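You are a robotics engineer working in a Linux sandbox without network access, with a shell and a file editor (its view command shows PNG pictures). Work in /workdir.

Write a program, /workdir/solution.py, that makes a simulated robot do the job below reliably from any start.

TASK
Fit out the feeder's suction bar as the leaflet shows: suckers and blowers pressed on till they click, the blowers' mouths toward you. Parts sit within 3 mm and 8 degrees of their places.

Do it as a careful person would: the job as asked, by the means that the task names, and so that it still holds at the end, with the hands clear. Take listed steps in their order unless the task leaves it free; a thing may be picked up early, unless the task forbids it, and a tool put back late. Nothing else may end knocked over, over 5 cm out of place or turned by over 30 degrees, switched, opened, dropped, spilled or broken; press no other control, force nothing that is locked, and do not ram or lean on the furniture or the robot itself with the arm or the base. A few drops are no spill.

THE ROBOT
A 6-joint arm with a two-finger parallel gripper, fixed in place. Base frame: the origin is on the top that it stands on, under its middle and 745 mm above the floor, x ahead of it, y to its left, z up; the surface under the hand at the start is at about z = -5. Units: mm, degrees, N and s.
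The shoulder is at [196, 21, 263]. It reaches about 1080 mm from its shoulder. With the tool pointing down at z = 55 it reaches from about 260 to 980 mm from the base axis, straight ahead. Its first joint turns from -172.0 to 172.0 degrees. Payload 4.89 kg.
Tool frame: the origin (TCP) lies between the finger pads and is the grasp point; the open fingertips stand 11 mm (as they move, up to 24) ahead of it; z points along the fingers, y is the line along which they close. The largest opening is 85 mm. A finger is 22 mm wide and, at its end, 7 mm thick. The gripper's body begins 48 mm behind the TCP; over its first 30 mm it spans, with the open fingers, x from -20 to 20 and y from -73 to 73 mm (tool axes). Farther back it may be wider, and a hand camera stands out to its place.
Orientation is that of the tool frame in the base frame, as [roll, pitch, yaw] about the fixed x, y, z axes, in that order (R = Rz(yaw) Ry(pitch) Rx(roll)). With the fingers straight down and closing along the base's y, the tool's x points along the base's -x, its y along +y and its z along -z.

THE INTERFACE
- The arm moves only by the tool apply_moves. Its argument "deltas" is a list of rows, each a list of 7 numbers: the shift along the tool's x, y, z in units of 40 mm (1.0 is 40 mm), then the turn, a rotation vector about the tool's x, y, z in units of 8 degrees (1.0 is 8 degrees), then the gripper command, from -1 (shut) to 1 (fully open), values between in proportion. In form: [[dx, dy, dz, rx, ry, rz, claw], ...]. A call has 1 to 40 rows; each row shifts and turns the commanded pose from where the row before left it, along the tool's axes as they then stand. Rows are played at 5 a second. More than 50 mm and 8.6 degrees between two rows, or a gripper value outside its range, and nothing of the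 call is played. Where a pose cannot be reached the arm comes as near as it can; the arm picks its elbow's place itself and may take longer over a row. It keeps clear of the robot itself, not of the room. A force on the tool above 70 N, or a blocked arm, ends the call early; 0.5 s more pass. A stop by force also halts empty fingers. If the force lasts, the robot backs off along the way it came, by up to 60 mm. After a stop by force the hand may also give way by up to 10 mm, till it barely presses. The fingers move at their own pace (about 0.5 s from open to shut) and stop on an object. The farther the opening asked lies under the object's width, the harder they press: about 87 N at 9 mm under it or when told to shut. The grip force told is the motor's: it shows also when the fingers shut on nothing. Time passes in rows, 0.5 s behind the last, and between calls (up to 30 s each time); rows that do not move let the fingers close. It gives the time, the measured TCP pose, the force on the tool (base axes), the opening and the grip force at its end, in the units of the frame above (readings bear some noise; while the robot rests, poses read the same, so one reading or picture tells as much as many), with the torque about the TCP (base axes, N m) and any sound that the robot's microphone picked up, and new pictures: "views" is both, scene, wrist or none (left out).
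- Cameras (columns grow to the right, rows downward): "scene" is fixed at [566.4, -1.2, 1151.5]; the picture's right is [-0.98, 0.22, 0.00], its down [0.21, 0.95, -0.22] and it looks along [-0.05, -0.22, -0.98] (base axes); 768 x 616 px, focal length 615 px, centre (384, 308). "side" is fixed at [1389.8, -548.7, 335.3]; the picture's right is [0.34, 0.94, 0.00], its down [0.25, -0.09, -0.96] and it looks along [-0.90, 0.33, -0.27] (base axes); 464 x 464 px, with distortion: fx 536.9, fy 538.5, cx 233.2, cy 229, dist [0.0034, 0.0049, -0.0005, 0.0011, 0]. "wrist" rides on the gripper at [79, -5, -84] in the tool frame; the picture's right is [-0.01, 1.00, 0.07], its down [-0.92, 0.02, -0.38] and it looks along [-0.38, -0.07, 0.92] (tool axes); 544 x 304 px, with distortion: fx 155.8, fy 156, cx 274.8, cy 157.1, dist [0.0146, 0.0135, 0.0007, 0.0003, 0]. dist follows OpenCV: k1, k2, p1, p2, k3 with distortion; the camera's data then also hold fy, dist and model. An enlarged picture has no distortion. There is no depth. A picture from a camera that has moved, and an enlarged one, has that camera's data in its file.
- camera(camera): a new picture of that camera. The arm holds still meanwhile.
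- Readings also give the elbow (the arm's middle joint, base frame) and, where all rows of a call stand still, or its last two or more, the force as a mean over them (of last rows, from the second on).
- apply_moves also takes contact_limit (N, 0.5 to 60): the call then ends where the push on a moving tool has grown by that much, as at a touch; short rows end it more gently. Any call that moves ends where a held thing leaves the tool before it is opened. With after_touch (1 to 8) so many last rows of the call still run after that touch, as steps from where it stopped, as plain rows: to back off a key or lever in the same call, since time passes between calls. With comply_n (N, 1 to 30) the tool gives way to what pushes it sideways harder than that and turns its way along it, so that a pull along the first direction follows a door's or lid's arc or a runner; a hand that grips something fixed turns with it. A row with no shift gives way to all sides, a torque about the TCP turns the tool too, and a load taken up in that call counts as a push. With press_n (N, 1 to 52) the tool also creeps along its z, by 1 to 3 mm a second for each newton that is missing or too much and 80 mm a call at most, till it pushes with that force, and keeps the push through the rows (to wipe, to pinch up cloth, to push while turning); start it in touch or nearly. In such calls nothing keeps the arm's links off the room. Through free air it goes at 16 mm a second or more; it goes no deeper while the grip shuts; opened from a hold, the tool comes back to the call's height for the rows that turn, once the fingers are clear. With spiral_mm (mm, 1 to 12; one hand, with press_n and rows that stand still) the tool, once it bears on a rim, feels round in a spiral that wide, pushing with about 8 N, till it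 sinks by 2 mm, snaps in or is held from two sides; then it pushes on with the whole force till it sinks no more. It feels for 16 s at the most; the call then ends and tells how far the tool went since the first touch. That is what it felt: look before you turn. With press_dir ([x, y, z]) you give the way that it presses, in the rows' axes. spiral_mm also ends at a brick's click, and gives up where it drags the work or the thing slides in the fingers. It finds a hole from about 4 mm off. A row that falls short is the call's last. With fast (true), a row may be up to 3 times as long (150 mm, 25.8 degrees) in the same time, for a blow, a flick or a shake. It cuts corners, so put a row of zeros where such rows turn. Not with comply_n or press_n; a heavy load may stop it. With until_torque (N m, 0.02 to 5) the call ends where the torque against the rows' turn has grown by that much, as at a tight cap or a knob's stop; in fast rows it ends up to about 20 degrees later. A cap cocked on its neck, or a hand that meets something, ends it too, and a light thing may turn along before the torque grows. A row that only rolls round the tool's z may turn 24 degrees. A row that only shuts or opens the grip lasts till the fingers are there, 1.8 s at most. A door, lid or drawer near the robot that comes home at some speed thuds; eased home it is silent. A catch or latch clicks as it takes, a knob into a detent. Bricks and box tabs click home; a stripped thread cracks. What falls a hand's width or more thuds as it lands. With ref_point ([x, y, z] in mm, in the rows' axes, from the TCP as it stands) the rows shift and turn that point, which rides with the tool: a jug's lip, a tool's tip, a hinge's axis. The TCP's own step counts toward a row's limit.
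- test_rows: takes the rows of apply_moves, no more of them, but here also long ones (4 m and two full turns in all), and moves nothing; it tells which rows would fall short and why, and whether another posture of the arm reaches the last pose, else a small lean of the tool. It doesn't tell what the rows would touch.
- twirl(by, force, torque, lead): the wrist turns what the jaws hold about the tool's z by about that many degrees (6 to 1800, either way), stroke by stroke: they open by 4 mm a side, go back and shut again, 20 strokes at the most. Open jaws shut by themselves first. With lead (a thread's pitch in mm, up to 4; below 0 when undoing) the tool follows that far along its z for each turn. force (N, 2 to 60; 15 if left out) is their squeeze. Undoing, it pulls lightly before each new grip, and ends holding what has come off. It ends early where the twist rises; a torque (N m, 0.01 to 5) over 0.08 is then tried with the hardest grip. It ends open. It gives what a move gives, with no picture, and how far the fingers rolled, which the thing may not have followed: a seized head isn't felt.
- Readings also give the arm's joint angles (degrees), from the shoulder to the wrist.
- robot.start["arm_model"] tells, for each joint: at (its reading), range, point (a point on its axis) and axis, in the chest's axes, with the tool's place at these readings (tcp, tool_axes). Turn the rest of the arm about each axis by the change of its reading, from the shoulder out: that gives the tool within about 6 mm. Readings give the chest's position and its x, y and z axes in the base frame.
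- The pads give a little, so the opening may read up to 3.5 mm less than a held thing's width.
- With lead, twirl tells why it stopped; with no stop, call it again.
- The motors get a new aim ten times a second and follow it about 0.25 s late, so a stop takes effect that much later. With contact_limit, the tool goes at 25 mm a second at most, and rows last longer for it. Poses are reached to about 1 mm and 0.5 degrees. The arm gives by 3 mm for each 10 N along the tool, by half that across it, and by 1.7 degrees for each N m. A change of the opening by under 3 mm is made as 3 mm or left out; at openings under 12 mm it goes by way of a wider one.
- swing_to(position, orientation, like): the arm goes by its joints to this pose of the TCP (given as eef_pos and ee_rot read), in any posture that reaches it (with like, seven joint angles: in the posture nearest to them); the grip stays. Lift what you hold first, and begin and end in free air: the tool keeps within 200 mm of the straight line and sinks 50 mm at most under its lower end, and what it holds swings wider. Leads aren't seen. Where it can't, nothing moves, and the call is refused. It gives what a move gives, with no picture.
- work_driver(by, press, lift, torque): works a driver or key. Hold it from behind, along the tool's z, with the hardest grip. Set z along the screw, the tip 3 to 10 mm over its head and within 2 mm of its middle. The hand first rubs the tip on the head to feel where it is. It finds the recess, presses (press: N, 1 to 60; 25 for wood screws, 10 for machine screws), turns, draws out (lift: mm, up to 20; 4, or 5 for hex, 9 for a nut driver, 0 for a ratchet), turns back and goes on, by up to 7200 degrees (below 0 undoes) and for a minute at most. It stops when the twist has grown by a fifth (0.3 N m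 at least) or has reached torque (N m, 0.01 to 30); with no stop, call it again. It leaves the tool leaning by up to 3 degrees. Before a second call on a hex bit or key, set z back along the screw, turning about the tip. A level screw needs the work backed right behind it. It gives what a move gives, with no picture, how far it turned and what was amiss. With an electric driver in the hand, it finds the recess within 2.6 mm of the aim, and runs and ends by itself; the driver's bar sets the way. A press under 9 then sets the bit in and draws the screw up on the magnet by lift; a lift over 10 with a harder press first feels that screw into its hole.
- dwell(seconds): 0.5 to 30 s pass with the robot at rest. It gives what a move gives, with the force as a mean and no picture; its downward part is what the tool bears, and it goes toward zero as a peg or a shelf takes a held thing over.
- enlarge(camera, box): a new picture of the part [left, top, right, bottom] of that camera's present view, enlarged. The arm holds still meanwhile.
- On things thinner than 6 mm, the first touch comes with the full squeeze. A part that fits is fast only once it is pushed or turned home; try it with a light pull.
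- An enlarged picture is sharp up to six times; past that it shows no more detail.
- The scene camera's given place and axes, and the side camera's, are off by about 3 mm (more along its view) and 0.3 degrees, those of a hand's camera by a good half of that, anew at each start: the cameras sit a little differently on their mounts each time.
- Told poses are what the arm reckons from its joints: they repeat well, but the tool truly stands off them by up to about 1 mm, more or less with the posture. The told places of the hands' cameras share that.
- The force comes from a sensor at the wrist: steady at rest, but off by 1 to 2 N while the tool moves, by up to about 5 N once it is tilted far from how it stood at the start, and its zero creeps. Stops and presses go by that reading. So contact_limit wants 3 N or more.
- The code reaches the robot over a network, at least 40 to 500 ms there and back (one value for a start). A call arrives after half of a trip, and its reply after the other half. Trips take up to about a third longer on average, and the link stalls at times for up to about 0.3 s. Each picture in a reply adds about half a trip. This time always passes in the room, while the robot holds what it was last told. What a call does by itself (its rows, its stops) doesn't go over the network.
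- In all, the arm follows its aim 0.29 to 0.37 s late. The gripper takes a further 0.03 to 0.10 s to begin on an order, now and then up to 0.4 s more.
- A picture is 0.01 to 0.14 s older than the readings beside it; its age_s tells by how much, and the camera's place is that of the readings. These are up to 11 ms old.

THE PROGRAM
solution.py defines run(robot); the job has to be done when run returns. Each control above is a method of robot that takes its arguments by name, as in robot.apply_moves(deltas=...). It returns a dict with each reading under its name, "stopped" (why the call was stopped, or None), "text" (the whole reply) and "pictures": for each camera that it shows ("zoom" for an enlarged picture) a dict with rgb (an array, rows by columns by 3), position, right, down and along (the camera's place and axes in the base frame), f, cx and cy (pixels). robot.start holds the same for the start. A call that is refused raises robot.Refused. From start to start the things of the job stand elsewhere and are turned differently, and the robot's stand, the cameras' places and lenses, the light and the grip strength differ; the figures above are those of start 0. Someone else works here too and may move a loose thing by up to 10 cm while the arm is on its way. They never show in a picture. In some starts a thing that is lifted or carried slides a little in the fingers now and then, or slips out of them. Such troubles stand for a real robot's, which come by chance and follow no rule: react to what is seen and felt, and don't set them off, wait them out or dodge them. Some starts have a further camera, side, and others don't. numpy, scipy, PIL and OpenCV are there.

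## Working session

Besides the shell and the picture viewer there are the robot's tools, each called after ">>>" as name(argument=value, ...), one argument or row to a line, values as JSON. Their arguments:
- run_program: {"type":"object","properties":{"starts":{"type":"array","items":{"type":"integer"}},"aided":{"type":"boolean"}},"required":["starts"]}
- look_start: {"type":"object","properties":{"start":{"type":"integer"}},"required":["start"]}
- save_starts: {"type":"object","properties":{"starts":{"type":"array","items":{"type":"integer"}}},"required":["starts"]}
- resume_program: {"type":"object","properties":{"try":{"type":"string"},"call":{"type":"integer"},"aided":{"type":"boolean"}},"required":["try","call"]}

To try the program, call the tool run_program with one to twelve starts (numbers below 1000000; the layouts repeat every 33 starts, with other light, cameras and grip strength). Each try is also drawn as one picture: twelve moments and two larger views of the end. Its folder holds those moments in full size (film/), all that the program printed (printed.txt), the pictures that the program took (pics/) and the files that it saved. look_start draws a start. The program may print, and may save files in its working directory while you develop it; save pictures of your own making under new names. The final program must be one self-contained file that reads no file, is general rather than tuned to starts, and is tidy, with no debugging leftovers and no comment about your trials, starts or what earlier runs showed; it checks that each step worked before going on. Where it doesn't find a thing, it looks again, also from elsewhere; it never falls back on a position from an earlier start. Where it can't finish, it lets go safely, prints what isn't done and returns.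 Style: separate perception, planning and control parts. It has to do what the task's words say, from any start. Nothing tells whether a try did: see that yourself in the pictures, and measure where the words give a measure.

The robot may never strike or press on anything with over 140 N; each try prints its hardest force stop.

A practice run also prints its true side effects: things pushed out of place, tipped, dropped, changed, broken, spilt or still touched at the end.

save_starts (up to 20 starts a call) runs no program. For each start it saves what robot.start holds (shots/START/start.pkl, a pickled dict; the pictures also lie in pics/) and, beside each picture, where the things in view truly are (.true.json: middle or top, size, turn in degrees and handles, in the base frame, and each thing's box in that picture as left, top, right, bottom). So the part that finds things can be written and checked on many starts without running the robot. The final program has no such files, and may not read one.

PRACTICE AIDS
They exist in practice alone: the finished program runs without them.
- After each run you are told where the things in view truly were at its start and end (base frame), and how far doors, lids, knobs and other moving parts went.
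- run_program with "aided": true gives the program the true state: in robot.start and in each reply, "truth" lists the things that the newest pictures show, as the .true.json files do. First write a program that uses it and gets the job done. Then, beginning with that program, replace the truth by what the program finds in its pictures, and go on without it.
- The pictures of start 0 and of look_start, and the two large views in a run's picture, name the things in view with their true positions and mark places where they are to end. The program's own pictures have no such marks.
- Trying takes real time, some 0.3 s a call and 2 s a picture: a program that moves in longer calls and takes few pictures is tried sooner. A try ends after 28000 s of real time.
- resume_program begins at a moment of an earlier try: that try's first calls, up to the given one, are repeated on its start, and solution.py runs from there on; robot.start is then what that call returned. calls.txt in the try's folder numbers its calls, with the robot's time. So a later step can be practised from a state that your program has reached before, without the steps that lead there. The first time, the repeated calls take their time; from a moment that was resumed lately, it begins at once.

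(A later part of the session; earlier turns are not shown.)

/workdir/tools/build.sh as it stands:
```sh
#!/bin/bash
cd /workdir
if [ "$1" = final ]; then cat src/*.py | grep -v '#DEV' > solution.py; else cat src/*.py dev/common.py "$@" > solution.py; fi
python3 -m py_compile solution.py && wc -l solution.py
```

```bash
cd /workdir && ls && wc -l src/* && cat src/32_plans.py
```

```text
__pycache__
dev
pics
runs
shots
solution.py
src
start0
tools
   162 src/00_head.py
   254 src/12_bar.py
   115 src/14_arm.py
   236 src/20_view.py
    69 src/22_findbar.py
    93 src/24_bench.py
   188 src/26_parts.py
   226 src/30_world.py
   306 src/32_plans.py
   195 src/40_arm.py
   201 src/42_scout.py
   325 src/44_job.py
  2370 total
HOVER = 55.0             # the hand comes in and leaves along its fingers by this much
LIFT = 45.0              # a part goes straight up from the bench, and down to it, by this much
STAND_OFF = 25.0         # a part waits so far over its seat that the camera sees both
DRAG = 40.0              # a part is drawn so far out of a corner
LEANS = (0, -10, 10, -20, 20, -30, 30, -37, 40, 46, 52, 58)


@dataclass
class Load:
    """What the hand holds."""
    part: Part           # in tool axes
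    width: float         # between the pads


@dataclass
class Grasp:
    part: Part
    pose: np.ndarray     # of the hand
    width: float
    opening: float       # on the way in
    flipped: bool = False     # a part with two like ends has the other one as its top
    skew: float = 0.0         # the jaws turn the part by this angle as they shut

    @property
    def hover(self):
        return self.pose @ shift(-Z * HOVER)

    @cached_property
    def load(self):
        part = self.part.turned(self.part.pose[:3, 0] * 180 * self.flipped)
        in_line = turn_about(part.grip_point, Z * self.skew) @ part.pose
        return Load(part.at(inverse(self.pose) @ in_line), self.width)

    def moved_to(self, part):
        """The same grasp of a part that was seen anew, or None if that rests in another way."""
        if part.pose[2, :3] @ self.part.pose[2, :3] < 0.99:
            return None
        yaw = 0.0 if abs(part.axis[2]) > 0.9 else wrap(azimuth(part.axis) - azimuth(self.part.axis))
        swapped = part.kind.reversible and abs(yaw) > 90
        motion = shift(part.grip_point) @ turn(Z * (yaw + 180 * swapped)) @ shift(-self.part.grip_point)
        return replace(self, part=part, pose=motion @ self.pose, flipped=self.flipped != swapped)


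@dataclass
class Placement:
    pose: np.ndarray     # of the hand when it lets go
    opening: float       # to let go
    descent: float       # length of the straight way down to it
    seat: Seat = None    # none on the bench


@dataclass
class Stroke:
    """Work on a part that is on the bar: the hand comes in to the first pose and leaves from the last."""
    poses: list
    opening: float


def pad_contact(held):
    """The length of a part's widest band that lies between the pads."""
    z = np.arange(0.25, held.kind.height, 0.5)
    band = apply(held.frame, z[np.interp(z, *zip(*held.kind.outline)) >= held.kind.grip[1], None] * Z)
    return 0.5 * np.sum((np.abs(band[:, 0]) < FINGER_HALF_WIDTH - 1.5) & (band[:, 2] < FINGER_REACH - 0.5))


def mouth_gap(hand, load, opening):
    """How near the fingers come to the mouth of a blower that they take by its body."""
    if not load.part.kind.has_mouth or load.width > load.part.width:
        return np.inf
    fingers = np.vstack([hand.balls(load.width), hand.balls(opening)])[:, :3]
    way_in = Z * np.array([0, 1.7, 3.4, 10])[:, None, None]
    return load.part.mouth_distance(fingers[fingers[:, 2] > -20] - way_in).min()


def fingertip_edge(pose):
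    """The middle of the lower edge of the fingertips."""
    return min(apply(pose, [(side * FINGER_HALF_WIDTH, 0, FINGER_REACH) for side in (1, -1)]), key=lambda p: p[2])


def hand_on(point, yaw, lean, floor, side=0.0, depth=8.0):
    """The hand with a point so deep between its fingertips, but no lower than a floor allows."""
    pose = hand_pose(point, yaw, lean) @ shift((side, 0, depth - FINGER_REACH))
    return shift(Z * max(floor + (1.3 if lean else 2.5) - fingertip_edge(pose)[2], 0)) @ pose


def grasps_of_standing(part, bar):
    """Costs and grasps, these without any opening to spare."""
    ahead = azimuth((part if part.kind.has_mouth else bar).pose[:3, 0])
    for yaw, lean in itertools.product(range(0, 360, 15), LEANS):
        for side, depth in ((0, 9), (5, 9), (-5, 9), (0, 2)):
            pose = hand_on(part.grip_point, ahead + yaw, lean, part.floor, side, depth)
            cost = abs(lean - LEANS[-1] * (part.axis[2] < 0)) + 2 * abs(side) + 9 - depth
            yield cost, Grasp(part, pose, part.width, part.width)


def grasps_of_lying(part):
    """A blower on its side is best taken from mouth to back, since the hand can then lean far toward its top."""
    if part.kind.has_mouth and part.pose[2, 0] < -0.5:
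        holds = [(0, apply(part.frame, Z * z), part.width, False) for z in (part.kind.grip[0], 18, 27)]
    elif part.kind.has_mouth:
        span = (MOUTH_X[1] + 1) * part.scale + part.width / 2
        head = apply(part.frame, Z * np.mean(MOUTH_Z)) + unit(part.pose[:3, 0] * (1, 1, 0)) * (span - part.width) / 2
        holds = [(0, head, span, False), (20, part.grip_point, part.width, False)]
    else:
        holds = [(abs(along), part.grip_point + part.axis * along, part.width, along < 0)
                 for along in (1, 5, -1, -5)[:4 if part.kind.reversible else 1]]
    for (cost, point, width, flipped), yaw, lean in itertools.product(holds, (0, 180), LEANS):
        pose = hand_on(point, azimuth(part.axis) + yaw, lean, part.floor)
        yield cost + 0.2 * abs(lean), Grasp(part, pose, width, width, flipped)


def makeshift_grasps(part):
    """A lying part taken by its ends, or a blower's body at a slant. That only serves to bring it into the open."""
    length = np.ptp(part.points @ unit(part.axis * (1, 1, 0)))
    for yaw, lean, side in itertools.product((90, -90), LEANS, (0, 5, -5)):
        pose = hand_on((part.foot + part.top) / 2, azimuth(part.axis) + yaw, lean, part.floor, side)
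        yield 40 + abs(lean) + abs(side), Grasp(part, pose, length, length)
    for yaw, lean, skew in itertools.product((0, 180), LEANS, (18, -18, 36, -36) * part.kind.has_mouth):
        pose = hand_on(part.grip_point, azimuth(part.axis) + skew + yaw, lean, part.floor)
        yield 40 + abs(lean) + abs(skew), Grasp(part, pose, part.width, part.width + 0.8 * abs(skew), skew=skew)


def plan_lift(world, grasp):
    """The cost and the poses of taking a grasped part away, straight up or else back along the fingers."""
    up = raised(grasp.pose, (8, 25, LIFT))
    back = up[:1] + backed_off(up[0], (18, 36, HOVER))
    return cheapest([(0, up), (5, back)],
                    lambda poses: 0.3 * world.tightness(poses, grasp.width, grasp.load.part, grasp.part))


def grasp_cost(world, grasp):
    loads = [grasp.load, replace(grasp, skew=0).load] if grasp.skew else [grasp.load]
    if (pad_contact(grasp.load.part) < (3.5 if grasp.part.tilt > 150 else 5)
            or min(mouth_gap(world.hand, load, grasp.opening) for load in loads) < 1.2):
        return np.inf
    cost = world.tightness(backed_off(grasp.pose, (0, 12, 30, HOVER)), grasp.opening, ignore=grasp.part)
    if cost < np.inf:
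        eye = apply(grasp.hover, world.hand.eye)
        hidden = np.any([thing.hides(eye, grasp.part.points) for thing in world.near(grasp.part, 80)], 0)
        cost += 40 * np.mean(hidden) + plan_lift(world, grasp)[0]
    return cost


def placement_cost(world, load, placement):
    pose = placement.pose
    cost = world.tightness(backed_off(pose, (0, 15, HOVER)), placement.opening)
    if cost < np.inf:
        cost += 0.3 * world.tightness(raised(pose, (placement.descent / 2, placement.descent)), load.width)
        neighbours = [part for (_, seat), part in world.seated.items() if seat != placement.seat]
        if gap(neighbours, np.c_[apply(pose, load.part.points), np.ones(len(load.part.points))]) < 0:
            return np.inf
    return cost


def seat_candidates(world, load, seat):
    """Ways to bring a load down on a seat. What stays short of home slides or is pressed down."""
    kind, bar = load.part.kind, world.bar
    home, travel = bar.home(kind, seat), kind.travel * bar.scale
    hand = home @ inverse(load.part.pose)
    lean = angle_between(hand[:3, 2], -Z)
    least, most = max(bar.centre[2] + 1.5 - fingertip_edge(hand)[2], 0), travel - kind.engagement
    if least > most or lean > 68 or apply(hand, world.hand.eye)[2] < bar.centre[2] + seat.height + 10:
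        return
    square = azimuth(bar.pose[:3, 0]) - azimuth(hand[:3, 1])
    spins = [(square + spin, 30 * kind.has_mouth) for spin in range(0, 360, 15)] + [(0, 0)] * kind.has_mouth
    for (spin, twisting), short in itertools.product(spins, {least, min(least + 8, most), most}):
        pose = shift(Z * short) @ home @ turn(Z * spin) @ inverse(load.part.pose)
        for spare, more in ((9, 0), (3.5, 6)):
            yield (0.6 * lean + 4 * short + twisting + more,
                   Placement(pose, load.width + spare, travel - short + STAND_OFF, seat))


def plan_seating(world, load, start=None):
    """The cost and the best way of bringing a load on a free seat."""
    return cheapest([(cost + effort(world, start, placement.pose), placement)
                     for seat in world.free_seats(load.part.kind)
                     for cost, placement in seat_candidates(world, load, seat)],
                    lambda placement: placement_cost(world, load, placement))


def restful_leans(held):
    """Costs and leans of the hand at which a held part is near to resting, the right way up if possible."""
    def miss(rest, lean):
        up, wanted = (hand_pose(0 * Z, 0, lean) @ held.pose)[2, :3], rest[2, :3]
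        if held.kind.has_mouth:
            return angle_between(up, wanted)
        return abs(angle_between(np.abs(up) if held.kind.reversible else up, Z) - angle_between(wanted, Z))

    for rest in resting_poses(held.kind):
        lean = min(range(-38, 60, 2), key=lambda lean: miss(rest, lean) + 0.1 * abs(lean))
        if miss(rest, lean) < (3 if abs(rest[2, 2]) > 0.9 else 40):
            yield 4 * angle_between(rest[:3, 2], Z) + 2 * miss(rest, lean), lean


def plan_set_down(world, load, start=None):
    """The cost and the best way of putting a load on the bench, if possible where the next grasp can seat it."""
    def room_cost(placement):
        return placement_cost(world, load, placement)

    def room_and_retake_cost(placement):
        part, cost = load.part.at(placement.pose @ load.part.pose), 0.0
        if abs(part.axis[2]) < 0.9:
            retake = hand_on(part.top, azimuth(-part.axis), LEANS[-1], world.bar.bench_level)
            cost = world.tightness(backed_off(retake, (0, HOVER + 25)) + raised(retake, [LIFT]), 40)
        return cost if cost == np.inf else cost + room_cost(placement)

    for unrest, lean in sorted(restful_leans(load.part)):
        candidates = []
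        for (crowding, spot), yaw in itertools.product(world.open_spots(), range(0, 360, 30)):
            pose = hand_pose(spot, yaw, lean) @ shift(-load.part.middle)
            lowest = min(apply(pose, load.part.points)[:, 2].min(), fingertip_edge(pose)[2] - 1.3)
            pose = shift(Z * (spot[2] - lowest)) @ pose
            candidates.append((unrest + crowding + effort(world, start, pose), Placement(pose, load.width + 8, LIFT)))
        for detour, further_cost in ((0, room_and_retake_cost), (200, room_cost)):
            cost, placement = cheapest(candidates, further_cost, 15)
            if placement:
                return cost + detour, placement
    return np.inf, None


def plan_grasp(world, part, start, for_seat):
    """The best grasp of a part to bring it either on a seat or into the open, or None."""
    onward_costs = {}

    def further_cost(grasp):
        held = grasp.load.part
        mouth = held.pose[:3, 0] * part.kind.has_mouth
        key = (round(grasp.width), *np.round(held.middle), *np.round(held.axis * 20), *np.round(mouth * 5))
        cost = grasp_cost(world, grasp) if onward_costs.get(key, 0) < np.inf else np.inf
        if cost < np.inf and key not in onward_costs:
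            onward_costs[key] = (plan_seating if for_seat else plan_set_down)(world, grasp.load)[0]
        return cost + onward_costs.get(key, 0)

    if abs(part.axis[2]) > 0.9:
        grasps = grasps_of_standing(part, world.bar)
    else:
        grasps = [*grasps_of_lying(part), *(() if for_seat else makeshift_grasps(part))]
    return cheapest([(cost + more + effort(world, start, grasp.pose), replace(grasp, opening=grasp.opening + spare))
                     for cost, grasp in grasps for spare, more in ((12, 0), (5, 8))], further_cost)[1]


def choose_grasp(world, kind, start):
    """A grasp that brings a part of this kind on a seat, or at least into the open, or that takes
    a neighbour out of its way. None if there is no such grasp."""
    parts = sorted(world.stock(kind), key=lambda part: part.distance(start[:3, 3]))
    neighbours = [other for part in parts for other in world.loose
                  if other.kind is not kind and other.distance(part.middle) < 50]
    options = [(part, True) for part in parts] + [(part, False) for part in parts + neighbours]
    return next(filter(None, (plan_grasp(world, part, start, for_seat) for part, for_seat in options)), None)


def best_stroke(world, part, start, candidates):
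    def further_cost(stroke):
        poses = stroke.poses + [pose for end in {0, len(stroke.poses) - 1}
                                for pose in backed_off(stroke.poses[end], (20, HOVER))]
        cost = world.tightness(poses, stroke.opening, ignore=part)
        if cost < np.inf and np.ptp([world.kinematics.joints(pose)[-1] for pose in poses]) > 200:
            return np.inf
        return cost

    return cheapest([(cost + effort(world, start, stroke.poses[0]), stroke) for cost, stroke in candidates],
                    further_cost)[1]


def plan_twist(world, part, angle, start):
    """A stroke that turns a blower in its hole by an angle, or by a share of it where room is short."""
    candidates, opening = [], part.width + 7
    for yaw, lean in itertools.product((0, 180), LEANS):
        grip = hand_on(part.top - Z * 6, azimuth(part.pose[:3, 0]) + yaw, lean, -np.inf)
        if mouth_gap(world.hand, Grasp(part, grip, part.width, opening).load, opening) > 0.4:
            for share in (1, 0.5, 0.25):
                angles = np.linspace(0, angle * share, int(abs(angle) * share / 7) + 2)
                arc = [turn_about(part.middle, Z * a) @ grip for a in angles]
                candidates.append((abs(lean) + 200 * (1 - share), Stroke(arc, opening)))
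    return best_stroke(world, part, start, candidates)


def fingertips_on(world, point, yaw_step):
    """Costs and poses that set the fingertips, or their lower edge if the hand leans, on a point."""
    for yaw, lean in itertools.product(range(0, 360, yaw_step), range(-36, 49, 6)):
        pose = hand_pose(point, azimuth(world.bar.pose[:3, 0]) + yaw, lean)
        yield 2 * abs(lean), pose @ shift((FINGER_HALF_WIDTH * np.sign(lean), 0, -FINGER_REACH))


def plan_press(world, point, opening, start, part=None):
    return best_stroke(world, part, start,
                       [(cost, Stroke([pose], opening)) for cost, pose in fingertips_on(world, point, 15)])


def plan_drag(world, part, start):
    """A stroke that sets the shut fingertips on a part and draws it away from what stands next to it."""
    def room(way, things):
        return gap(things, np.c_[part.points + way, np.zeros(len(part.points))])

    things, candidates = world.near(part, 120), []
    on_axis = apply(part.frame, Z * part.kind.height * np.array([[0.5], [0.15], [0.85]]))
    for way in circle((0, 0, 0), DRAG, 16)[:, :3] @ world.bar.pose[:3, :3].T:
        if min(room(way * share, things) for share in np.linspace(0.1, 1, 8)) > min(room(0 * way, things), 0) - 1:
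            rolling = np.linalg.norm(np.cross(part.axis, unit(way)))
            cost = 25 * rolling + 2 * (DRAG - min(room(way, things + [world.height_map]), DRAG))
            for k, point in enumerate(on_axis * (1, 1, 0) + Z * part.points[:, 2].max()):
                candidates += [(cost + more + 10 * (k > 0), Stroke([pose, shift(way / 2) @ pose, shift(way) @ pose], 0))
                               for more, pose in fingertips_on(world, point, 45)]
    return best_stroke(world, part, start, candidates)
```

```bash
cd /workdir && cat src/44_job.py
```

```text
class Fitter:
    """Does the handling, one checked step at a time."""
    MOST_STEPS, MOST_REPEATS = 50, 7     # for the two parts of one kind, and of one and the same setback
    SECURE_SHARE = 0.7                   # of its kind's engagement, at which a part stays on its seat
    DAB_PATTERN = np.vstack([circle((0, 0, 0), 1.3 * ring, max(6 * ring, 1))[:, :3] for ring in range(3)])

    def __init__(self, arm, scout):
        self.arm, self.scout, self.world = arm, scout, arm.world
        self.pressed = set()     # (kind, seat) of the parts that clicked or bore the hardest press
        self.misses = 0          # of the seat, with the present load

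    def fit(self, kind):
        """Fit both parts of a kind. Each round does what the state of the work calls for."""
        setbacks = []
        for _ in range(self.MOST_STEPS):
            try:
                unfinished = [seat for seat in kind.seats if self.fault(kind, seat)]
                begun = [seat for seat in unfinished if (kind, seat) in self.world.seated]
                if self.arm.load:
                    self._deliver(kind)
                elif begun:
                    self._finish(kind, begun[0])
                elif unfinished:
                    self._fetch(kind)
                else:
                    return
            except Setback as setback:
                print(f"{kind.name}: {setback}")
                setbacks.append(str(setback))
                if setbacks.count(str(setback)) == self.MOST_REPEATS:
                    break
                if isinstance(setback, NoRoom) and not self.arm.load:
                    self.scout.refine_map()
        raise Setback(f"gave up on the {kind.name}s")

    def review(self, kind):
        """Look at the fitted parts of a kind from a new side, and put right what later work has disturbed."""
        for seat in kind.seats:
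            part = self.scout.inspect(kind, seat, from_here=False)
            log('review', kind.colour, part and 'height %.1f angle %.1f' % self.world.bar.misfit(part, seat), err(part))  #DEV
            if part is None or self.world.bar.misfit(part, seat)[0] > HEIGHT_TOLERANCE:
                self.pressed.discard((kind, seat))
        self.fit(kind)

    def fault(self, kind, seat):
        """What is still to be done for a part, or None."""
        part = self.world.seated.get((kind, seat))
        if part is None:
            return "put on"
        height, angle = self.world.bar.misfit(part, seat)
        is_pressed = (kind, seat) in self.pressed
        if abs(angle) > MOUTH_TOLERANCE * (2 if is_pressed else 1):
            return "turned"
        if (kind.clicks or height > HEIGHT_TOLERANCE) and not is_pressed:
            return "pressed home"
        return None

    def _fetch(self, kind):
        """Take up a part of this kind, or a neighbour that is in its way."""
        arm, world = self.arm, self.world
        if not world.stock(kind):
            self.scout.take_stock([kind])
        if not world.stock(kind):
            self.scout.search_bar(kind)
        grasp = None
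        for _ in range(5):
            grasp = grasp or choose_grasp(world, kind, arm.pose)
            if grasp is None:
                dump(arm)  #DEV
                return self._drag_out(kind)
            log('fetch', grasp.part.kind.colour, grasp.part.middle, 'tilt %.0f' % grasp.part.tilt, desc(grasp.pose, world.bar), 'w %.0f' % grasp.width)  #DEV
            arm.travel(grasp.hover, grasp.opening)
            planned, grasp = grasp, grasp.moved_to(self.scout.look_again(grasp.part))
            if grasp is None or grasp_cost(world, grasp) == np.inf:
                grasp = None
            elif is_near(planned.pose, grasp.pose, 8):
                return self._grasp(grasp)
        raise Setback("no grasp stayed valid")

    def _drag_out(self, kind):
        """Draw a part that leaves no room for the fingers into the open, with their tips on top of it."""
        arm, world = self.arm, self.world
        for part in world.stock(kind)[:1]:
            part = self.scout.look_again(part, from_here=False)
            stroke = plan_drag(world, part, arm.pose)
            if stroke is None:
                self.scout.forget(part)
                continue
            log('drag', part.middle, 'by', (stroke.poses[-1] - stroke.poses[0])[:3, 3], desc(stroke.poses[0], world.bar))  #DEV
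            self._come_in(stroke, 5)
            if not arm.nudge(Z * -15, 1.5, contact_limit=LIGHT_TOUCH):
                arm.nudge(Z * -2.5, rest=2)
                log('   touch', arm.position - stroke.poses[0][:3, 3], arm.force)  #DEV
                arm.nudge((stroke.poses[-1] - stroke.poses[0])[:3, 3], 3, contact_limit=FIRM_TOUCH)
                log('   dragged', arm.position - stroke.poses[0][:3, 3], arm.force)  #DEV
            arm.nudge(Z * 8)
            arm.withdraw()
            return world.loose.remove(part)
        raise NoRoom("none is in sight and within reach")

    def _grasp(self, grasp):
        arm, world = self.arm, self.world
        lift = plan_lift(world, grasp)[1]
        if not is_near(arm.pose, grasp.hover, 12):
            arm.travel(grasp.hover, grasp.opening)
        arm.line(grasp.pose @ shift(-Z * (HOVER - 15)))
        if arm.line(grasp.pose, 4, contact_limit=LIGHT_TOUCH):
            arm.settle(grasp.pose)
        elif arm.distance_to(grasp.pose) < 3:
            log('   touched early by', arm.position - grasp.pose[:3, 3])  #DEV
            arm.nudge(Z)
        else:
            log('   touched early by', arm.position - grasp.pose[:3, 3])  #DEV
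            arm.line(grasp.hover)
            raise Setback("the fingers met something on the way in")
        astray = apply(inverse(arm.pose), grasp.pose[:3, 3]) * (1, 0, 1)
        load = Load(grasp.load.part.moved(astray), grasp.width)
        arm.grip(grasp.width)
        log('   grip %.1f of %.1f, %.0f N' % (arm.opening, grasp.width, arm.grip_force), arm.force)  #DEV
        if not arm.feels(load):
            arm.set_opening(grasp.opening)
            arm.withdraw()
            raise Setback("the fingers did not get hold of it")
        arm.load, self.misses = load, 0
        world.loose.remove(grasp.part)
        arm.follow(lift)

    def _deliver(self, kind):
        """Bring the load on a seat if it is due and can go there, or else set it down in the open."""
        arm, world = self.arm, self.world
        if not arm.feels(arm.load):
            return self._note_loss()
        due = arm.load.part.kind is kind and self.misses < 3
        self.misses += 1
        placement = (due and plan_seating(world, arm.load, arm.pose)[1]) or plan_set_down(world, arm.load, arm.pose)[1]
        if placement is None:
            raise Setback("there is no place for what the hand holds")
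        log('deliver', placement.seat.x if placement.seat else 'BENCH', desc(placement.pose, world.bar), 'descent %.1f' % placement.descent)  #DEV
        arm.travel(shift(Z * placement.descent) @ placement.pose)
        if placement.seat:
            self._put_on(placement)
        else:
            self._set_down(placement)

    def _note_loss(self):
        """The load is gone. It may have fallen on its seat; otherwise it will be sought on the bench."""
        arm, kind = self.arm, self.arm.load.part.kind
        arm.load = None
        print(f"a {kind.name} slipped out of the fingers")
        for seat in self.world.free_seats(kind):
            if np.linalg.norm((self.world.bar.home(kind, seat)[:3, 3] - fingertip_edge(arm.pose))[:2]) < 30:
                self.scout.inspect(kind, seat)
        self.scout.take_stock([kind])

    def _aim(self, placement):
        """The hand's goal for a placement, corrected by how the load and the seat appear together."""
        arm, world = self.arm, self.world
        target = placement.pose @ arm.load.part.pose
        for _ in range(3):
            offset = self.scout.look_at_load(placement.seat)
            previous, placement = placement, replace(placement, pose=target @ inverse(arm.load.part.pose))
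            log('   aim: bar', offset @ world.bar.pose[:3, :3], 'hand', apply(inverse(previous.pose), placement.pose[:3, 3]), rotation_between(previous.pose, placement.pose))  #DEV
            if is_near(previous.pose, placement.pose, 2.5):
                return shift(offset) @ placement.pose
            if placement_cost(world, arm.load, placement) == np.inf:
                break
            arm.line(shift(Z * placement.descent) @ placement.pose)
        raise Setback("it has shifted in the fingers")

    def _put_on(self, placement):
        arm, seat, kind = self.arm, placement.seat, self.arm.load.part.kind
        if kind.has_mouth:
            arm.set_opening(0)
        goal, clicks = self._aim(placement), arm.clicks
        meeting = shift(Z * (placement.descent - STAND_OFF)) @ goal
        depth = self._plug_in(meeting, goal) if kind.has_mouth else self._slip_on(meeting, goal)
        log('   depth %.1f' % depth, 'side', (arm.position - goal[:3, 3])[:2], 'F', arm.force, 'grip %.1f %.0f' % (arm.opening, arm.grip_force))  #DEV
        if depth < self.SECURE_SHARE * kind.engagement:
            arm.line(shift(Z * STAND_OFF) @ meeting, 8)
            raise Setback("it did not go on its seat")
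        self._let_go(placement.opening)
        if arm.clicks > clicks:
            self.pressed.add((kind, seat))
        self._check(kind, seat)

    def _poise(self, meeting):
        """Bring the load to just over where it meets its seat. Returns whether it is still held."""
        over = shift(Z * 3) @ meeting
        if self.arm.line(over, 5, contact_limit=LIGHT_TOUCH):
            self.arm.settle(over)
        return self.arm.feels(self.arm.load)

    def _slip_on(self, meeting, goal):
        """Lower the load over its stem, feeling round if it catches. Returns how far it went on."""
        arm, secure = self.arm, self.SECURE_SHARE * self.arm.load.part.kind.engagement
        if self._poise(meeting):
            arm.line(goal, 2, contact_limit=FIRM_TOUCH)
        if arm.feels(arm.load) and -4 < meeting[2, 3] - arm.position[2] < secure:
            log('   spiral at %.1f' % (meeting[2, 3] - arm.position[2]))  #DEV
            arm.follow([], rest=3, press_n=FIRM_TOUCH, press_dir=(-arm.pose[2, :3]).tolist(), spiral_mm=3)
        return meeting[2, 3] - arm.position[2]

    def _plug_in(self, meeting, goal):
        """Dab for the hole round where it was seen, and push the load's pin in. Returns how deep that went."""
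        arm, wanted, rim = self.arm, self.arm.load.part.kind.engagement, []
        for aside in self.DAB_PATTERN:
            if not self._poise(shift(aside) @ meeting):
                break
            zero = arm.rest()
            arm.line(shift(aside) @ goal, 1.5, contact_limit=LIGHT_TOUCH)
            touch = meeting[2, 3] - arm.position[2]
            if not rim or touch > min(rim) + 1.2:
                arm.push_down(zero, HELD_PRESS + 4 * (self.misses - 1), meeting[2, 3] - wanted)
            log('   dab', aside, 'touch %.1f now %.1f' % (touch, meeting[2, 3] - arm.position[2]), 'side', (apply(arm.pose, arm.load.part.foot) - apply(goal, arm.load.part.foot))[:2])  #DEV
            if meeting[2, 3] - arm.position[2] > self.SECURE_SHARE * wanted:
                with suppress(Setback):
                    self.scout.look_at_load()
                return self.world.bar.centre[2] - apply(arm.pose, arm.load.part.foot)[2]
            rim.append(touch)
            arm.nudge(Z * (meeting[2, 3] + 6 - arm.position[2]))
        return 0.0

    def _set_down(self, placement):
        arm = self.arm
        arm.line(placement.pose, 4, contact_limit=LIGHT_TOUCH)
        part = arm.load.part.at(arm.pose @ arm.load.part.pose)
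        self._let_go(placement.opening)
        self.world.loose.append(part)
        self.scout.look_again(part)

    def _let_go(self, opening):
        self.arm.set_opening(opening)
        self.arm.load = None
        self.arm.withdraw()

    def _check(self, kind, seat):
        if self.scout.inspect(kind, seat) is None:
            self.pressed.discard((kind, seat))
            raise Setback("it does not show on its seat")
        log('   seated: height %.1f angle %.1f' % self.world.bar.misfit(self.world.seated[kind, seat], seat), err(self.world.seated[kind, seat]))  #DEV

    def _finish(self, kind, seat):
        part, fault = self.world.seated[kind, seat], self.fault(kind, seat)
        if fault == "turned":
            self._twist(part, self.world.bar.misfit(part, seat)[1])
        elif self._press(part, seat):
            self.pressed.add((kind, seat))
        self._check(kind, seat)
        if self.fault(kind, seat) == fault:
            raise Setback(f"it is not yet fully {fault}")

    def _come_in(self, stroke, short):
        """Bring the hand to just short of a stroke's first pose."""
        if stroke is None:
            raise NoRoom("there is no room for the hand at its seat")
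        self.arm.travel(stroke.poses[0] @ shift(-Z * HOVER), stroke.opening)
        goal = shift(Z * short) @ stroke.poses[0]
        if not self.arm.line(goal, 5, contact_limit=LIGHT_TOUCH):
            self.arm.withdraw()
            raise Setback("the fingers met something over its seat")
        self.arm.settle(goal)

    def _twist(self, part, angle):
        arm = self.arm
        stroke = plan_twist(self.world, part, angle, arm.pose)
        log('twist %.0f' % angle, stroke and desc(stroke.poses[0], self.world.bar))  #DEV
        self._come_in(stroke, 0)
        arm.grip(part.width)
        arm.follow(stroke.poses[1:], contact_limit=2 * FIRM_TOUCH)
        log('   twisted, grip %.1f' % arm.opening, arm.force, arm.stopped)  #DEV
        self._let_go(stroke.opening)

    def _press(self, part, seat):
        """Press a part down with the fingertips.

        Returns whether it clicked, or bore the whole force and is as low as it should be.
        """
        arm, kind = self.arm, part.kind
        opening = 0 if kind.has_mouth else max(part.width - 11, 2 * kind.seats[0].radius + 3)
        stroke, clicks = plan_press(self.world, part.top, opening, arm.pose, part), arm.clicks
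        log('press', stroke and desc(stroke.poses[0], self.world.bar))  #DEV
        self._come_in(stroke, 5)
        lowest = shift(-Z * (self.world.bar.misfit(part, seat)[0] + 7)) @ stroke.poses[0]
        borne = arm.press_home(HARDEST_PRESS if kind.clicks else 2 * FIRM_TOUCH, lowest)
        height, _ = self.world.bar.misfit(part.moved(fingertip_edge(arm.pose) - part.top), seat)
        log('   pressed: borne', borne, 'felt height %.1f' % height, 'side', (arm.pose - lowest)[:2, 3])  #DEV
        arm.nudge(Z * 6)
        arm.withdraw()
        return arm.clicks > clicks or (borne and height < HEIGHT_TOLERANCE)

    def leave(self):
        """Put down whatever is still held, and take the hand away from the work."""
        arm, world = self.arm, self.world
        if arm.load:
            placement = plan_set_down(world, arm.load, arm.pose)[1]
            with suppress(Setback):
                if placement:
                    arm.travel(shift(Z * placement.descent) @ placement.pose)
            arm.nudge(Z * (world.bar.bench_level - arm.position[2]), 4, contact_limit=LIGHT_TOUCH)
            self._let_go(arm.load.width + 8)
        clear = viewpoint(world, arm.position * (1, 1, 0) + Z * max(arm.position[2], 250),
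                          azimuth(arm.pose[:3, 1]) + 90, arm.asked_opening)
        if clear is not None:
            arm.travel(clear)


def run(robot):
    arm = Arm(robot)
    scout = Scout(arm, Cameras(robot, arm))
    fitter = Fitter(arm, scout)
    try:
        scout.survey()
        for kind in LEAFLET_ORDER:
            fitter.fit(kind)
        for kind in LEAFLET_ORDER:
            if kind.clicks:
                fitter.review(kind)
    except (Setback, robot.Refused) as reason:
        print(f"stopping: {reason}")
    with suppress(Setback):
        fitter.leave()
    log('END clicks', arm.clicks, 'rss', rss())  #DEV
    undone = [f"a {kind.name} is not {fitter.fault(kind, seat)}"
              for kind in LEAFLET_ORDER for seat in kind.seats if fitter.fault(kind, seat)]
    print("not done: " + "; ".join(undone) if undone else "the suction bar is fitted out")
```

```bash
cd /workdir && cat src/30_world.py && cat tools/plansim.py tools/nom.sh tools/cases.py
```

```text
# ======================================================================================
# Planning
# ======================================================================================


class World:
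    """What is known of the bench, and how much room it leaves the arm."""
    BENCH, BAR, PARTS, THINGS, ROBOT, WALL = range(6)
    AMPLE = np.array([14.0, 14.0, 14.0, 35.0, 20.0, 14.0])

    def __init__(self, kinematics, hand):
        self.kinematics, self.hand = kinematics, hand
        self.bar = None
        self.height_map = None
        self.loose = []      # parts on the bench
        self.seated = {}     # parts on the bar, by (kind, seat)

    def parts(self, but=None):
        return [part for part in (*self.loose, *self.seated.values()) if part is not but]

    def near(self, part, reach):
        """The other parts and the pieces of the bar that are within some reach of a part."""
        return [thing for thing in self.parts(part) + self.bar.boxes if thing.distance(part.middle) < reach]

    def free_seats(self, kind):
        return [seat for seat in kind.seats if (kind, seat) not in self.seated]

    def stock(self, kind):
        return [part for part in self.loose if part.kind is kind]

    def missing(self, kind):
        return len(self.free_seats(kind)) > len(self.stock(kind))

    def is_vacant(self, point):
        return all(part.distance(point) > 2 for part in self.parts())

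    def gaps(self, pose, opening, held=None, ignore=None):
        """The room to spare toward the bench, the bar, the parts, other things, the robot and the wall.

        Below zero, the pose is too tight. A held part is given in tool axes.
        """
        joints = self.kinematics.joints(pose)
        if joints is None:
            return np.full_like(self.AMPLE, -100.0)
        balls = self.hand.balls(opening)
        hand = np.c_[apply(pose, balls[:, :3]), balls[:, 3] + 0.8 + 0.04 * (FINGER_REACH - balls[:, 2])]
        if held is not None:
            hand = np.vstack([hand, np.c_[apply(pose, held.points), np.full(len(held.points), -1.0)]])
        links = self.kinematics.links(joints)
        upper, fore, elbow, *wrist = (link.balls() for link in links[1:])
        outer = np.vstack([hand, *wrist])
        gaps = self.AMPLE.copy()
        gaps[self.ROBOT] = min(gap(STAND + (links[0],), outer) - 8, gap(links[1:3], hand) - 8,
                               gap(links[1:2], wrist[-1]) - 8, gap(STAND[2:3], np.vstack([upper[6:], fore])) - 8)
        if self.bar is None:
            gaps[self.WALL] = joints[1] + 5     # until the wall's place is known, the upper arm stays upright
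        else:
            low = outer[outer[:, 2] - outer[:, 3] < self.bar.centre[2] + 75]
            gaps[self.BENCH] = np.min(outer[:, 2] - outer[:, 3]) - self.bar.bench_level
            arm = np.vstack([outer, elbow])
            gaps[self.WALL] = ROOM_BEHIND_BAR - np.max(apply(inverse(self.bar.pose), arm[:, :3])[:, 1] + arm[:, 3])
            if len(low):
                middle = low[:, :3].mean(0)
                span = np.max(np.linalg.norm(low[:, :3] - middle, axis=1) + low[:, 3]) + 14
                gaps[self.BAR] = gap([box for box in self.bar.boxes if box.distance(middle) < span], low)
                gaps[self.PARTS] = gap([part for part in self.parts(ignore)
                                        if np.linalg.norm(part.middle - middle) < span + 35], low)
        if self.height_map is not None:
            beyond_shoulder = np.linalg.norm(upper[:, :2] - self.kinematics.root[:2], axis=1) > 240
            arm = np.vstack([outer, fore, upper[beyond_shoulder]])
            # The map overstates low things most, so low down some overlap with it is borne.
            arm[:, 3] -= np.interp(arm[:, 2] - self.bar.bench_level, (20, 150), (22, 8))
            gaps[self.THINGS] = gap([self.height_map], arm)
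        return np.minimum(gaps, self.AMPLE)

    def tightness(self, poses, opening, held=None, ignore=None):
        """A cost for how little room there is at some poses; infinite if one of them is too tight."""
        least = self.AMPLE
        for pose in poses:
            least = np.minimum(least, self.gaps(pose, opening, held, ignore))
            if least.min() < 0:
                return np.inf
        return (1 - least / self.AMPLE) ** 3 @ (0, 15, 20, 90, 50, 20)

    def open_spots(self):
        """Some spots on the bench that are handy and have room around them, each with a cost."""
        spots = apply(self.bar.pose, lattice((X, 420, 35), (Y, 420, 35))) * (1, 1, 0) + Z * self.bar.bench_level
        things = self.bar.boxes + self.parts() + [self.height_map, STAND_PLATE]
        room = np.min([thing.distance(spots + Z * 5) for thing in things], 0)
        stretch = np.linalg.norm([self.kinematics.within_reach(spot, 380, 720) - spot for spot in spots], axis=1)
        costs = np.maximum(100 - room, 0) + 0.03 * np.linalg.norm(spots - self.bar.centre, axis=1) + 0.3 * stretch
        chosen = []
        for k in np.argsort(costs):
            if len(chosen) < 12 and room[k] > 45 and all(np.linalg.norm(spots[k] - spot) > 75 for _, spot in chosen):
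                chosen.append((costs[k], spots[k]))
        return chosen


def gap(things, balls):
    """The least distance between some things and some balls."""
    return min((np.min(thing.distance(balls[:, :3]) - balls[:, 3]) for thing in things), default=np.inf)


def backed_off(pose, distances):
    return [pose @ shift(-Z * distance) for distance in distances]


def raised(pose, heights):
    return [shift(Z * height) @ pose for height in heights]


def effort(world, start, goal):
    """A cost for the way from a pose, if one is given, to a goal; infinite if that is out of reach."""
    there, here = (None if pose is None else world.kinematics.joints(pose) for pose in (goal, start))
    if there is None or here is None:
        return np.inf if there is None else 0.0
    return 0.02 * np.linalg.norm(goal[:3, 3] - start[:3, 3]) + 0.04 * abs(there[-1] - here[-1])


def cheapest(candidates, further_cost, enough=40):
    """The cheapest of some (cost, choice), or (inf, None). A further cost, which takes time to work
    out, is added to the most promising ones until enough of them have proved feasible."""
    best = (np.inf, None)
    for cost, choice in sorted(candidates, key=lambda candidate: candidate[0]):
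        if cost >= best[0] or enough == 0:
            break
        cost += further_cost(choice)
        enough -= cost < np.inf
        if cost < best[0]:
            best = (cost, choice)
    return best


LOOKOUT_LEVEL = 400.0


def viewpoint(world, position, yaw, opening):
    """A free pose near a position, with the fingers down and the camera's side about toward yaw."""
    candidates = [(abs(twist) + 0.3 * abs(aside) + 0.3 * (nearest - 330) + 0.3 * up,
                   hand_pose(world.kinematics.within_reach(position + np.cross(Z, unit(position)) * aside,
                                                           nearest, 760) + Z * up, yaw + twist))
                  for twist in (0, 20, -20) for aside in (0, 80, -80, 160, -160)
                  for nearest in (330, 400, 470) for up in (0, 40)]
    return cheapest(candidates, lambda pose: world.tightness([pose], opening))[1]


def lookouts(world, frame, opening):
    """High poses round the origin of a frame, from which the wrist camera looks over the bench."""
    poses = [viewpoint(world, apply(frame, (x, y, 0)) * (1, 1, 0) + Z * LOOKOUT_LEVEL,
                       azimuth(frame[:3, 0]) + yaw, opening)
             for x, y, yaw in ((260, 0, 180), (0, 170, 90), (-260, 0, 0), (0, -170, -90))]
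    return [pose for pose in poses if pose is not None]


def close_viewpoints(world, spot, opening, start):
    """Up to two poses from which the wrist camera has a slanting, open view of a spot, from different sides."""
    things = [thing for thing in world.parts() + world.bar.boxes if 8 < thing.distance(spot) < 120]
    around = spot + lattice((X, 10, 10), (Y, 10, 10))

    def further_cost(pose):
        eye = apply(pose, world.hand.eye)
        hidden = np.mean(np.any([thing.hides(eye, around) for thing in things], 0))
        return 150 * hidden + world.tightness(raised(pose, (0, 60, 140)), opening)

    candidates = [(abs(lean + 20) + 0.2 * distance, yaw, hand_pose(spot, yaw, lean) @ shift((20, 0, -distance)))
                  for yaw in range(0, 360, 30) for lean in (-20, 0, 20) for distance in (115, 160)]
    for _ in range(2):
        pose = cheapest([(cost + effort(world, start, pose), pose) for cost, _, pose in candidates], further_cost)[1]
        if pose is not None:
            yield pose
            candidates = [c for c in candidates if abs(wrap(c[1] - azimuth(pose[:3, 1]) - 90)) > 70]


def joint_path(kinematics, stations, step):
    """Poses along straight runs in joint space, no farther apart than one row of a move may go."""
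    poses = []
    for a, b in zip(stations, stations[1:]):
        fine = [kinematics.pose(joints) for joints in np.linspace(a, b, 13)]
        rows = [max(np.linalg.norm(q[:3, 3] - p[:3, 3]) / step, np.linalg.norm(rotation_between(p, q)) / 7.5,
                    np.abs(b - a).max() / 120) for p, q in zip(fine, fine[1:])]
        progress = np.r_[0, np.cumsum(rows)]
        even = np.linspace(0, progress[-1], int(np.ceil(progress[-1])) + 1)
        shares = np.interp(even, progress, np.linspace(0, 1, 13))
        poses += [kinematics.pose(a + (b - a) * share) for share in shares[1:]]
    return poses


def route(world, start, start_joints, goal, opening, held):
    """The lowest way from one pose to another with as much room as there is at its ends, and more
    toward other things in between, or else the roomiest one. None if all are too tight."""
    kinematics = world.kinematics

    def over(pose, level, drawn_in):
        position = np.array([*pose[:2, 3], max(pose[2, 3], level)])
        if drawn_in:
            return hand_pose(kinematics.within_reach(position, 440, 740), azimuth(pose[:3, 1]) + 90)
        return shift(position - pose[:3, 3]) @ pose

    def shortfall(pose):
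        gaps, wanted = world.gaps(pose, opening, held), at_ends.copy()
        away = min(np.linalg.norm((pose - end)[:2, 3]) for end in (start, goal))
        wanted[World.THINGS] = min(wanted[World.THINGS] + 0.25 * away, World.AMPLE[World.THINGS])
        if np.any(gaps < np.minimum(at_ends, 2) - (2, 2, 2, 15, 8, 8)):
            return np.inf
        return np.max(np.maximum(wanted - gaps, 0) + 4 * np.maximum(np.minimum(wanted, 6) - gaps - 2, 0))

    at_start = world.gaps(start, opening, held) if kinematics.joints(start) is not None else World.AMPLE
    at_ends = np.minimum(at_start, world.gaps(goal, opening, held))
    best = (np.inf, None)
    for level, out, back in itertools.product((0, 110, 150, 200, 280, LOOKOUT_LEVEL), (False, True), (False, True)):
        stations = [kinematics.joints(pose) for pose in (over(start, level, out), over(goal, level, back), goal)]
        if any(joints is None for joints in stations) or ((out or back) and level < 150):
            continue
        stations = [start_joints] + stations[int(np.abs(stations[0] - start_joints).max() < 1):]
        worst = 0.0
        for pose in joint_path(kinematics, stations, 16):
            worst = max(worst, shortfall(pose))
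            if worst >= best[0] - 2:
                break
        else:
            best = (worst, joint_path(kinematics, stations, 40 if held is None else 30))
            if best[0] < 3:
                break
    return best[1]


# usage: plansim.py seed n mode dumps... : planner dead ends for random part poses
exec(open('tools/ld.py').read()); exec(open('tools/cases.py').read())
import time
rng=np.random.default_rng(int(sys.argv[1])); N=int(sys.argv[2]); mode=sys.argv[3]
def settle(part,w):
    best=None
    for rest in resting_poses(part.kind):
        for flip in ((0,180) if part.kind.reversible else (0,)):
            q=part.turned(part.pose[:3,0]*flip)
            m=angle_between(q.pose[2,:3],rest[2,:3]) if part.kind.has_mouth else abs(q.tilt-angle_between(rest[:3,2],Z))
            if best is None or m<best[0]: best=(m,rest,q)
    _,rest,q=best
    yaw=azimuth(q.axis) if abs(rest[2,2])<0.9 else azimuth(q.pose[:3,0])-azimuth(rest[:3,0])
    return Part.resting(part.kind,rest,np.r_[q.grip_point[:2],w.bar.bench_level],yaw,part.scale)
def play(w,kind,pose):
    steps=[]
    def go(goal,op,held=None):
        nonlocal pose
        r=route(w,pose,w.kinematics.joints(pose),goal,op,held); pose=goal
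        return r is not None
    for _ in range(7):
        g=choose_grasp(w,kind,pose)
        if g is None: return steps+['NO GRASP']
        if not go(g.hover,g.opening): return steps+['NO ROUTE IN']
        pose=plan_lift(w,g)[1][-1]; w.loose.remove(g.part)
        pl=(g.part.kind is kind and plan_seating(w,g.load,pose)[1]) or plan_set_down(w,g.load,pose)[1]
        if pl is None: return steps+['NO PLACE']
        if not go(shift(Z*pl.descent)@pl.pose,g.width,g.load.part): return steps+['NO ROUTE ON']
        pose=pl.pose@shift(-Z*HOVER); part=g.load.part.at(pl.pose@g.load.part.pose)
        if pl.seat:
            w.seated[kind,pl.seat]=part
            if kind.has_mouth:
                for _ in range(6):
                    a=w.bar.misfit(part,pl.seat)[1]
                    if abs(a)<3: break
                    s=plan_twist(w,part,a,pose)
                    if s is None: return steps+['NO TWIST']
                    part=w.seated[kind,pl.seat]=part.at(s.poses[-1]@inverse(s.poses[0])@part.pose); steps.append('tw')
                else: return steps+['TWIST LOOP']
            if plan_press(w,part.top,0 if kind.has_mouth else 20,pose,part) is None: return steps+['NO PRESS']
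            return steps+['ok']
        part=settle(part,w); w.loose.append(part); steps.append('%s%d'%(part.kind.colour[:3],round(part.tilt)))
    return steps+['LOOP']
if __name__=='__main__':
  for f in sys.argv[4:]:
    w0,D=undump(f); spots=[p.middle for p in w0.loose]; loose0=list(w0.loose); out=[]
    for i in range(N):
        w=w0; w.loose=list(loose0); w.seated={}
        kind=BLOWER if mode=='red' else LEAFLET_ORDER[rng.integers(4 if mode=='up' else 5)]
        seat_upto(w,kind); w.loose=[p for p in w.loose if p.kind is not kind]
        s=kind.seats[rng.integers(2)]; w.seated[kind,s]=Part(kind,w.bar.home(kind,s),w.bar.scale)
        R=resting_poses(kind); ri=rng.integers(2) if mode=='red' else 0 if mode=='up' else rng.integers(1,len(R))
        while True:
            c=(spots[rng.integers(len(spots))] if mode!='drop' or rng.random()<.5 else apply(w.bar.pose,(s.x*-1,0,0)))+rng.normal(0,35,3); c[2]=w.bar.bench_level
            yaw=rng.uniform(0,360); p=Part.resting(kind,R[ri],c,yaw,w.bar.scale)
            if min(t.distance(p.points).min() for t in w.parts()+w.bar.boxes+list(STAND[:2]))>(2 if mode=='drop' else 5) and min(t.distance(p.points+Z*25).min() for t in w.bar.boxes)>0 and w.height_map.distance(p.points).min()>8 and STAND_PLATE.distance(p.points+Z*70).min()>0: break
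        w.loose.append(p); t=time.time(); r=play(w,kind,D['pose'])
        if r[-1]!='ok': print(f[5:-10],kind.colour,'rest',ri,'at',c[:2].round(1).tolist(),'yaw %.1f'%yaw,'bar',apply(inverse(w.bar.pose),c)[:2].round(),'taken',s.x,r,'%.0fs'%(time.time()-t),flush=True)
        out.append((r[-1]=='ok',len(r),time.time()-t))
    print(f[5:-10],'ok %.2f steps %.1f time %.0f'%tuple(np.mean(out,0)),flush=True)
export OMP_NUM_THREADS=1; cd /workdir
K=0 python3 tools/nominal.py "$@" > /tmp/n0 2>&1 & K=1 python3 tools/nominal.py "$@" > /tmp/n1 2>&1; wait; sort /tmp/n0 /tmp/n1
def log(*a): pass
def note_fit(*a): pass
KINDS={k.name:k for k in LEAFLET_ORDER}
def decv(v):
    return View(dict(rgb=cv2.imdecode(v['png'],1),right=v['axes'][:,0],down=v['axes'][:,1],along=v['axes'][:,2],position=v['eye'],f=v['focal'][0],fy=v['focal'][1],cx=v['centre'][0]+.5,cy=v['centre'][1]+.5,dist=v['dist']),blockers=[Box(p,-h,h) for p,h in v['boxes']]+[Capsule(*c) for c in v.get('caps',[])],bench_tint=v.get('bench_tint'))
def cases(d):
    def dec(x):
        if isinstance(x,list): return [dec(y) for y in x]
        if isinstance(x,tuple):
            return {'part':lambda:Part(KINDS[x[1]],x[2],x[3]),'bar':lambda:Bar(x[1],x[2]),'kind':lambda:KINDS[x[1]],'seat':lambda:[s for s in SEATS if s.x==x[1]][0]}[x[0]]()
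        return x
    out=[]
    with open(d+'/cases.pkl','rb') as f:
        while True:
            try: name,n,v,a,T=pickle.load(f)
            except EOFError: break
            view=decv(v)
            out.append((name,n,view,[dec(x) for x in a],T))
    return out
def crop(view,part,r=22,size=400,contour=True):
    c=view.project(part.middle); h=r*view.pixels_per_mm(part.middle); up=size/2/h
    M=np.array([[up,0,size/2-c[0]*up],[0,up,size/2-c[1]*up]])
    im=cv2.warpAffine(view.rgb[:,:,::-1].copy(),M,(size,size),flags=cv2.INTER_CUBIC)
    if contour:
        for p in view.project(apply(part.frame,shown_contour(part,view,[])[:,:3])):
            u,v=np.round(M@np.r_[p,1]).astype(int)
            if 0<=u<size-1 and 0<=v<size-1: im[v,u]=(255,0,255); im[v,u+1]=(255,0,255)
    return im
def undump(f):
    D=pickle.load(open(f,'rb')); P=lambda t:Part(KINDS[t[0]],t[1],t[2])
    w=World(Kinematics(D['start']),Hand(D['cam'])); w.bar=D['bar'] and Bar(*D['bar'])
    if D['hm']:
        w.height_map=HeightMap.__new__(HeightMap); w.height_map.origin,w.height_map.heights,w.height_map.field=D['hm'][0],D['hm'][1],D['hm'][2].astype(float)
    w.loose=[P(t) for t in D['loose']]; w.seated={(KINDS[t[0]],[s for s in SEATS if s.x==x][0]):P(t) for x,t in D['seated']}
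    D['load']=D['load'] and Load(P(D['load'][0]),D['load'][1])
    return w,D
def seat_upto(w,kind):
    for k in LEAFLET_ORDER:
        if k is kind: break
        w.loose=[p for p in w.loose if p.kind is not k]
        for s in k.seats: w.seated[k,s]=Part(k,w.bar.home(k,s),w.bar.scale)
def draw_world(w,f,spots=()):
    h=w.height_map; im=cv2.applyColorMap(np.uint8(h.heights/330*255),cv2.COLORMAP_VIRIDIS); im=cv2.resize(im,None,fx=4,fy=4,interpolation=0)
    P=lambda p:tuple(int(v) for v in ((p-h.origin)[1::-1]/10*4+2))
    for b in w.bar.boxes: cv2.polylines(im,[cv2.convexHull(np.array([P(c) for c in b.corners()]))],True,(255,255,255))
    cv2.polylines(im,[cv2.convexHull(np.array([P(c) for c in STAND_PLATE.corners()]))],True,(0,0,0))
    for p in w.loose: cv2.circle(im,P(p.middle),4,(0,0,255),-1)
    for c,s in spots: cv2.putText(im,'%d'%c,P(s),0,0.3,(0,255,255))
    cv2.imwrite(f,im)
```

```bash
cd /workdir && cp -r src /tmp/src_bak7 && tools/build.sh && wc -l solution.py && cat runs/059_start26/printed.txt runs/058_start26/printed.txt 2>/dev/null; ls runs | tail -20
```

```text
2432 solution.py
2432 solution.py
stopping: gave up on the red blowers
not done: a red blower is not put on
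057_start145
057_start151
057_start250
057_start85
058_start20
058_start21
058_start22
059_start23
059_start24
059_start25
059_start26
059_start27
059_start28
059_start29
059_start30
059_start31
059_start32
060_start20
060_start26
060_start30
```

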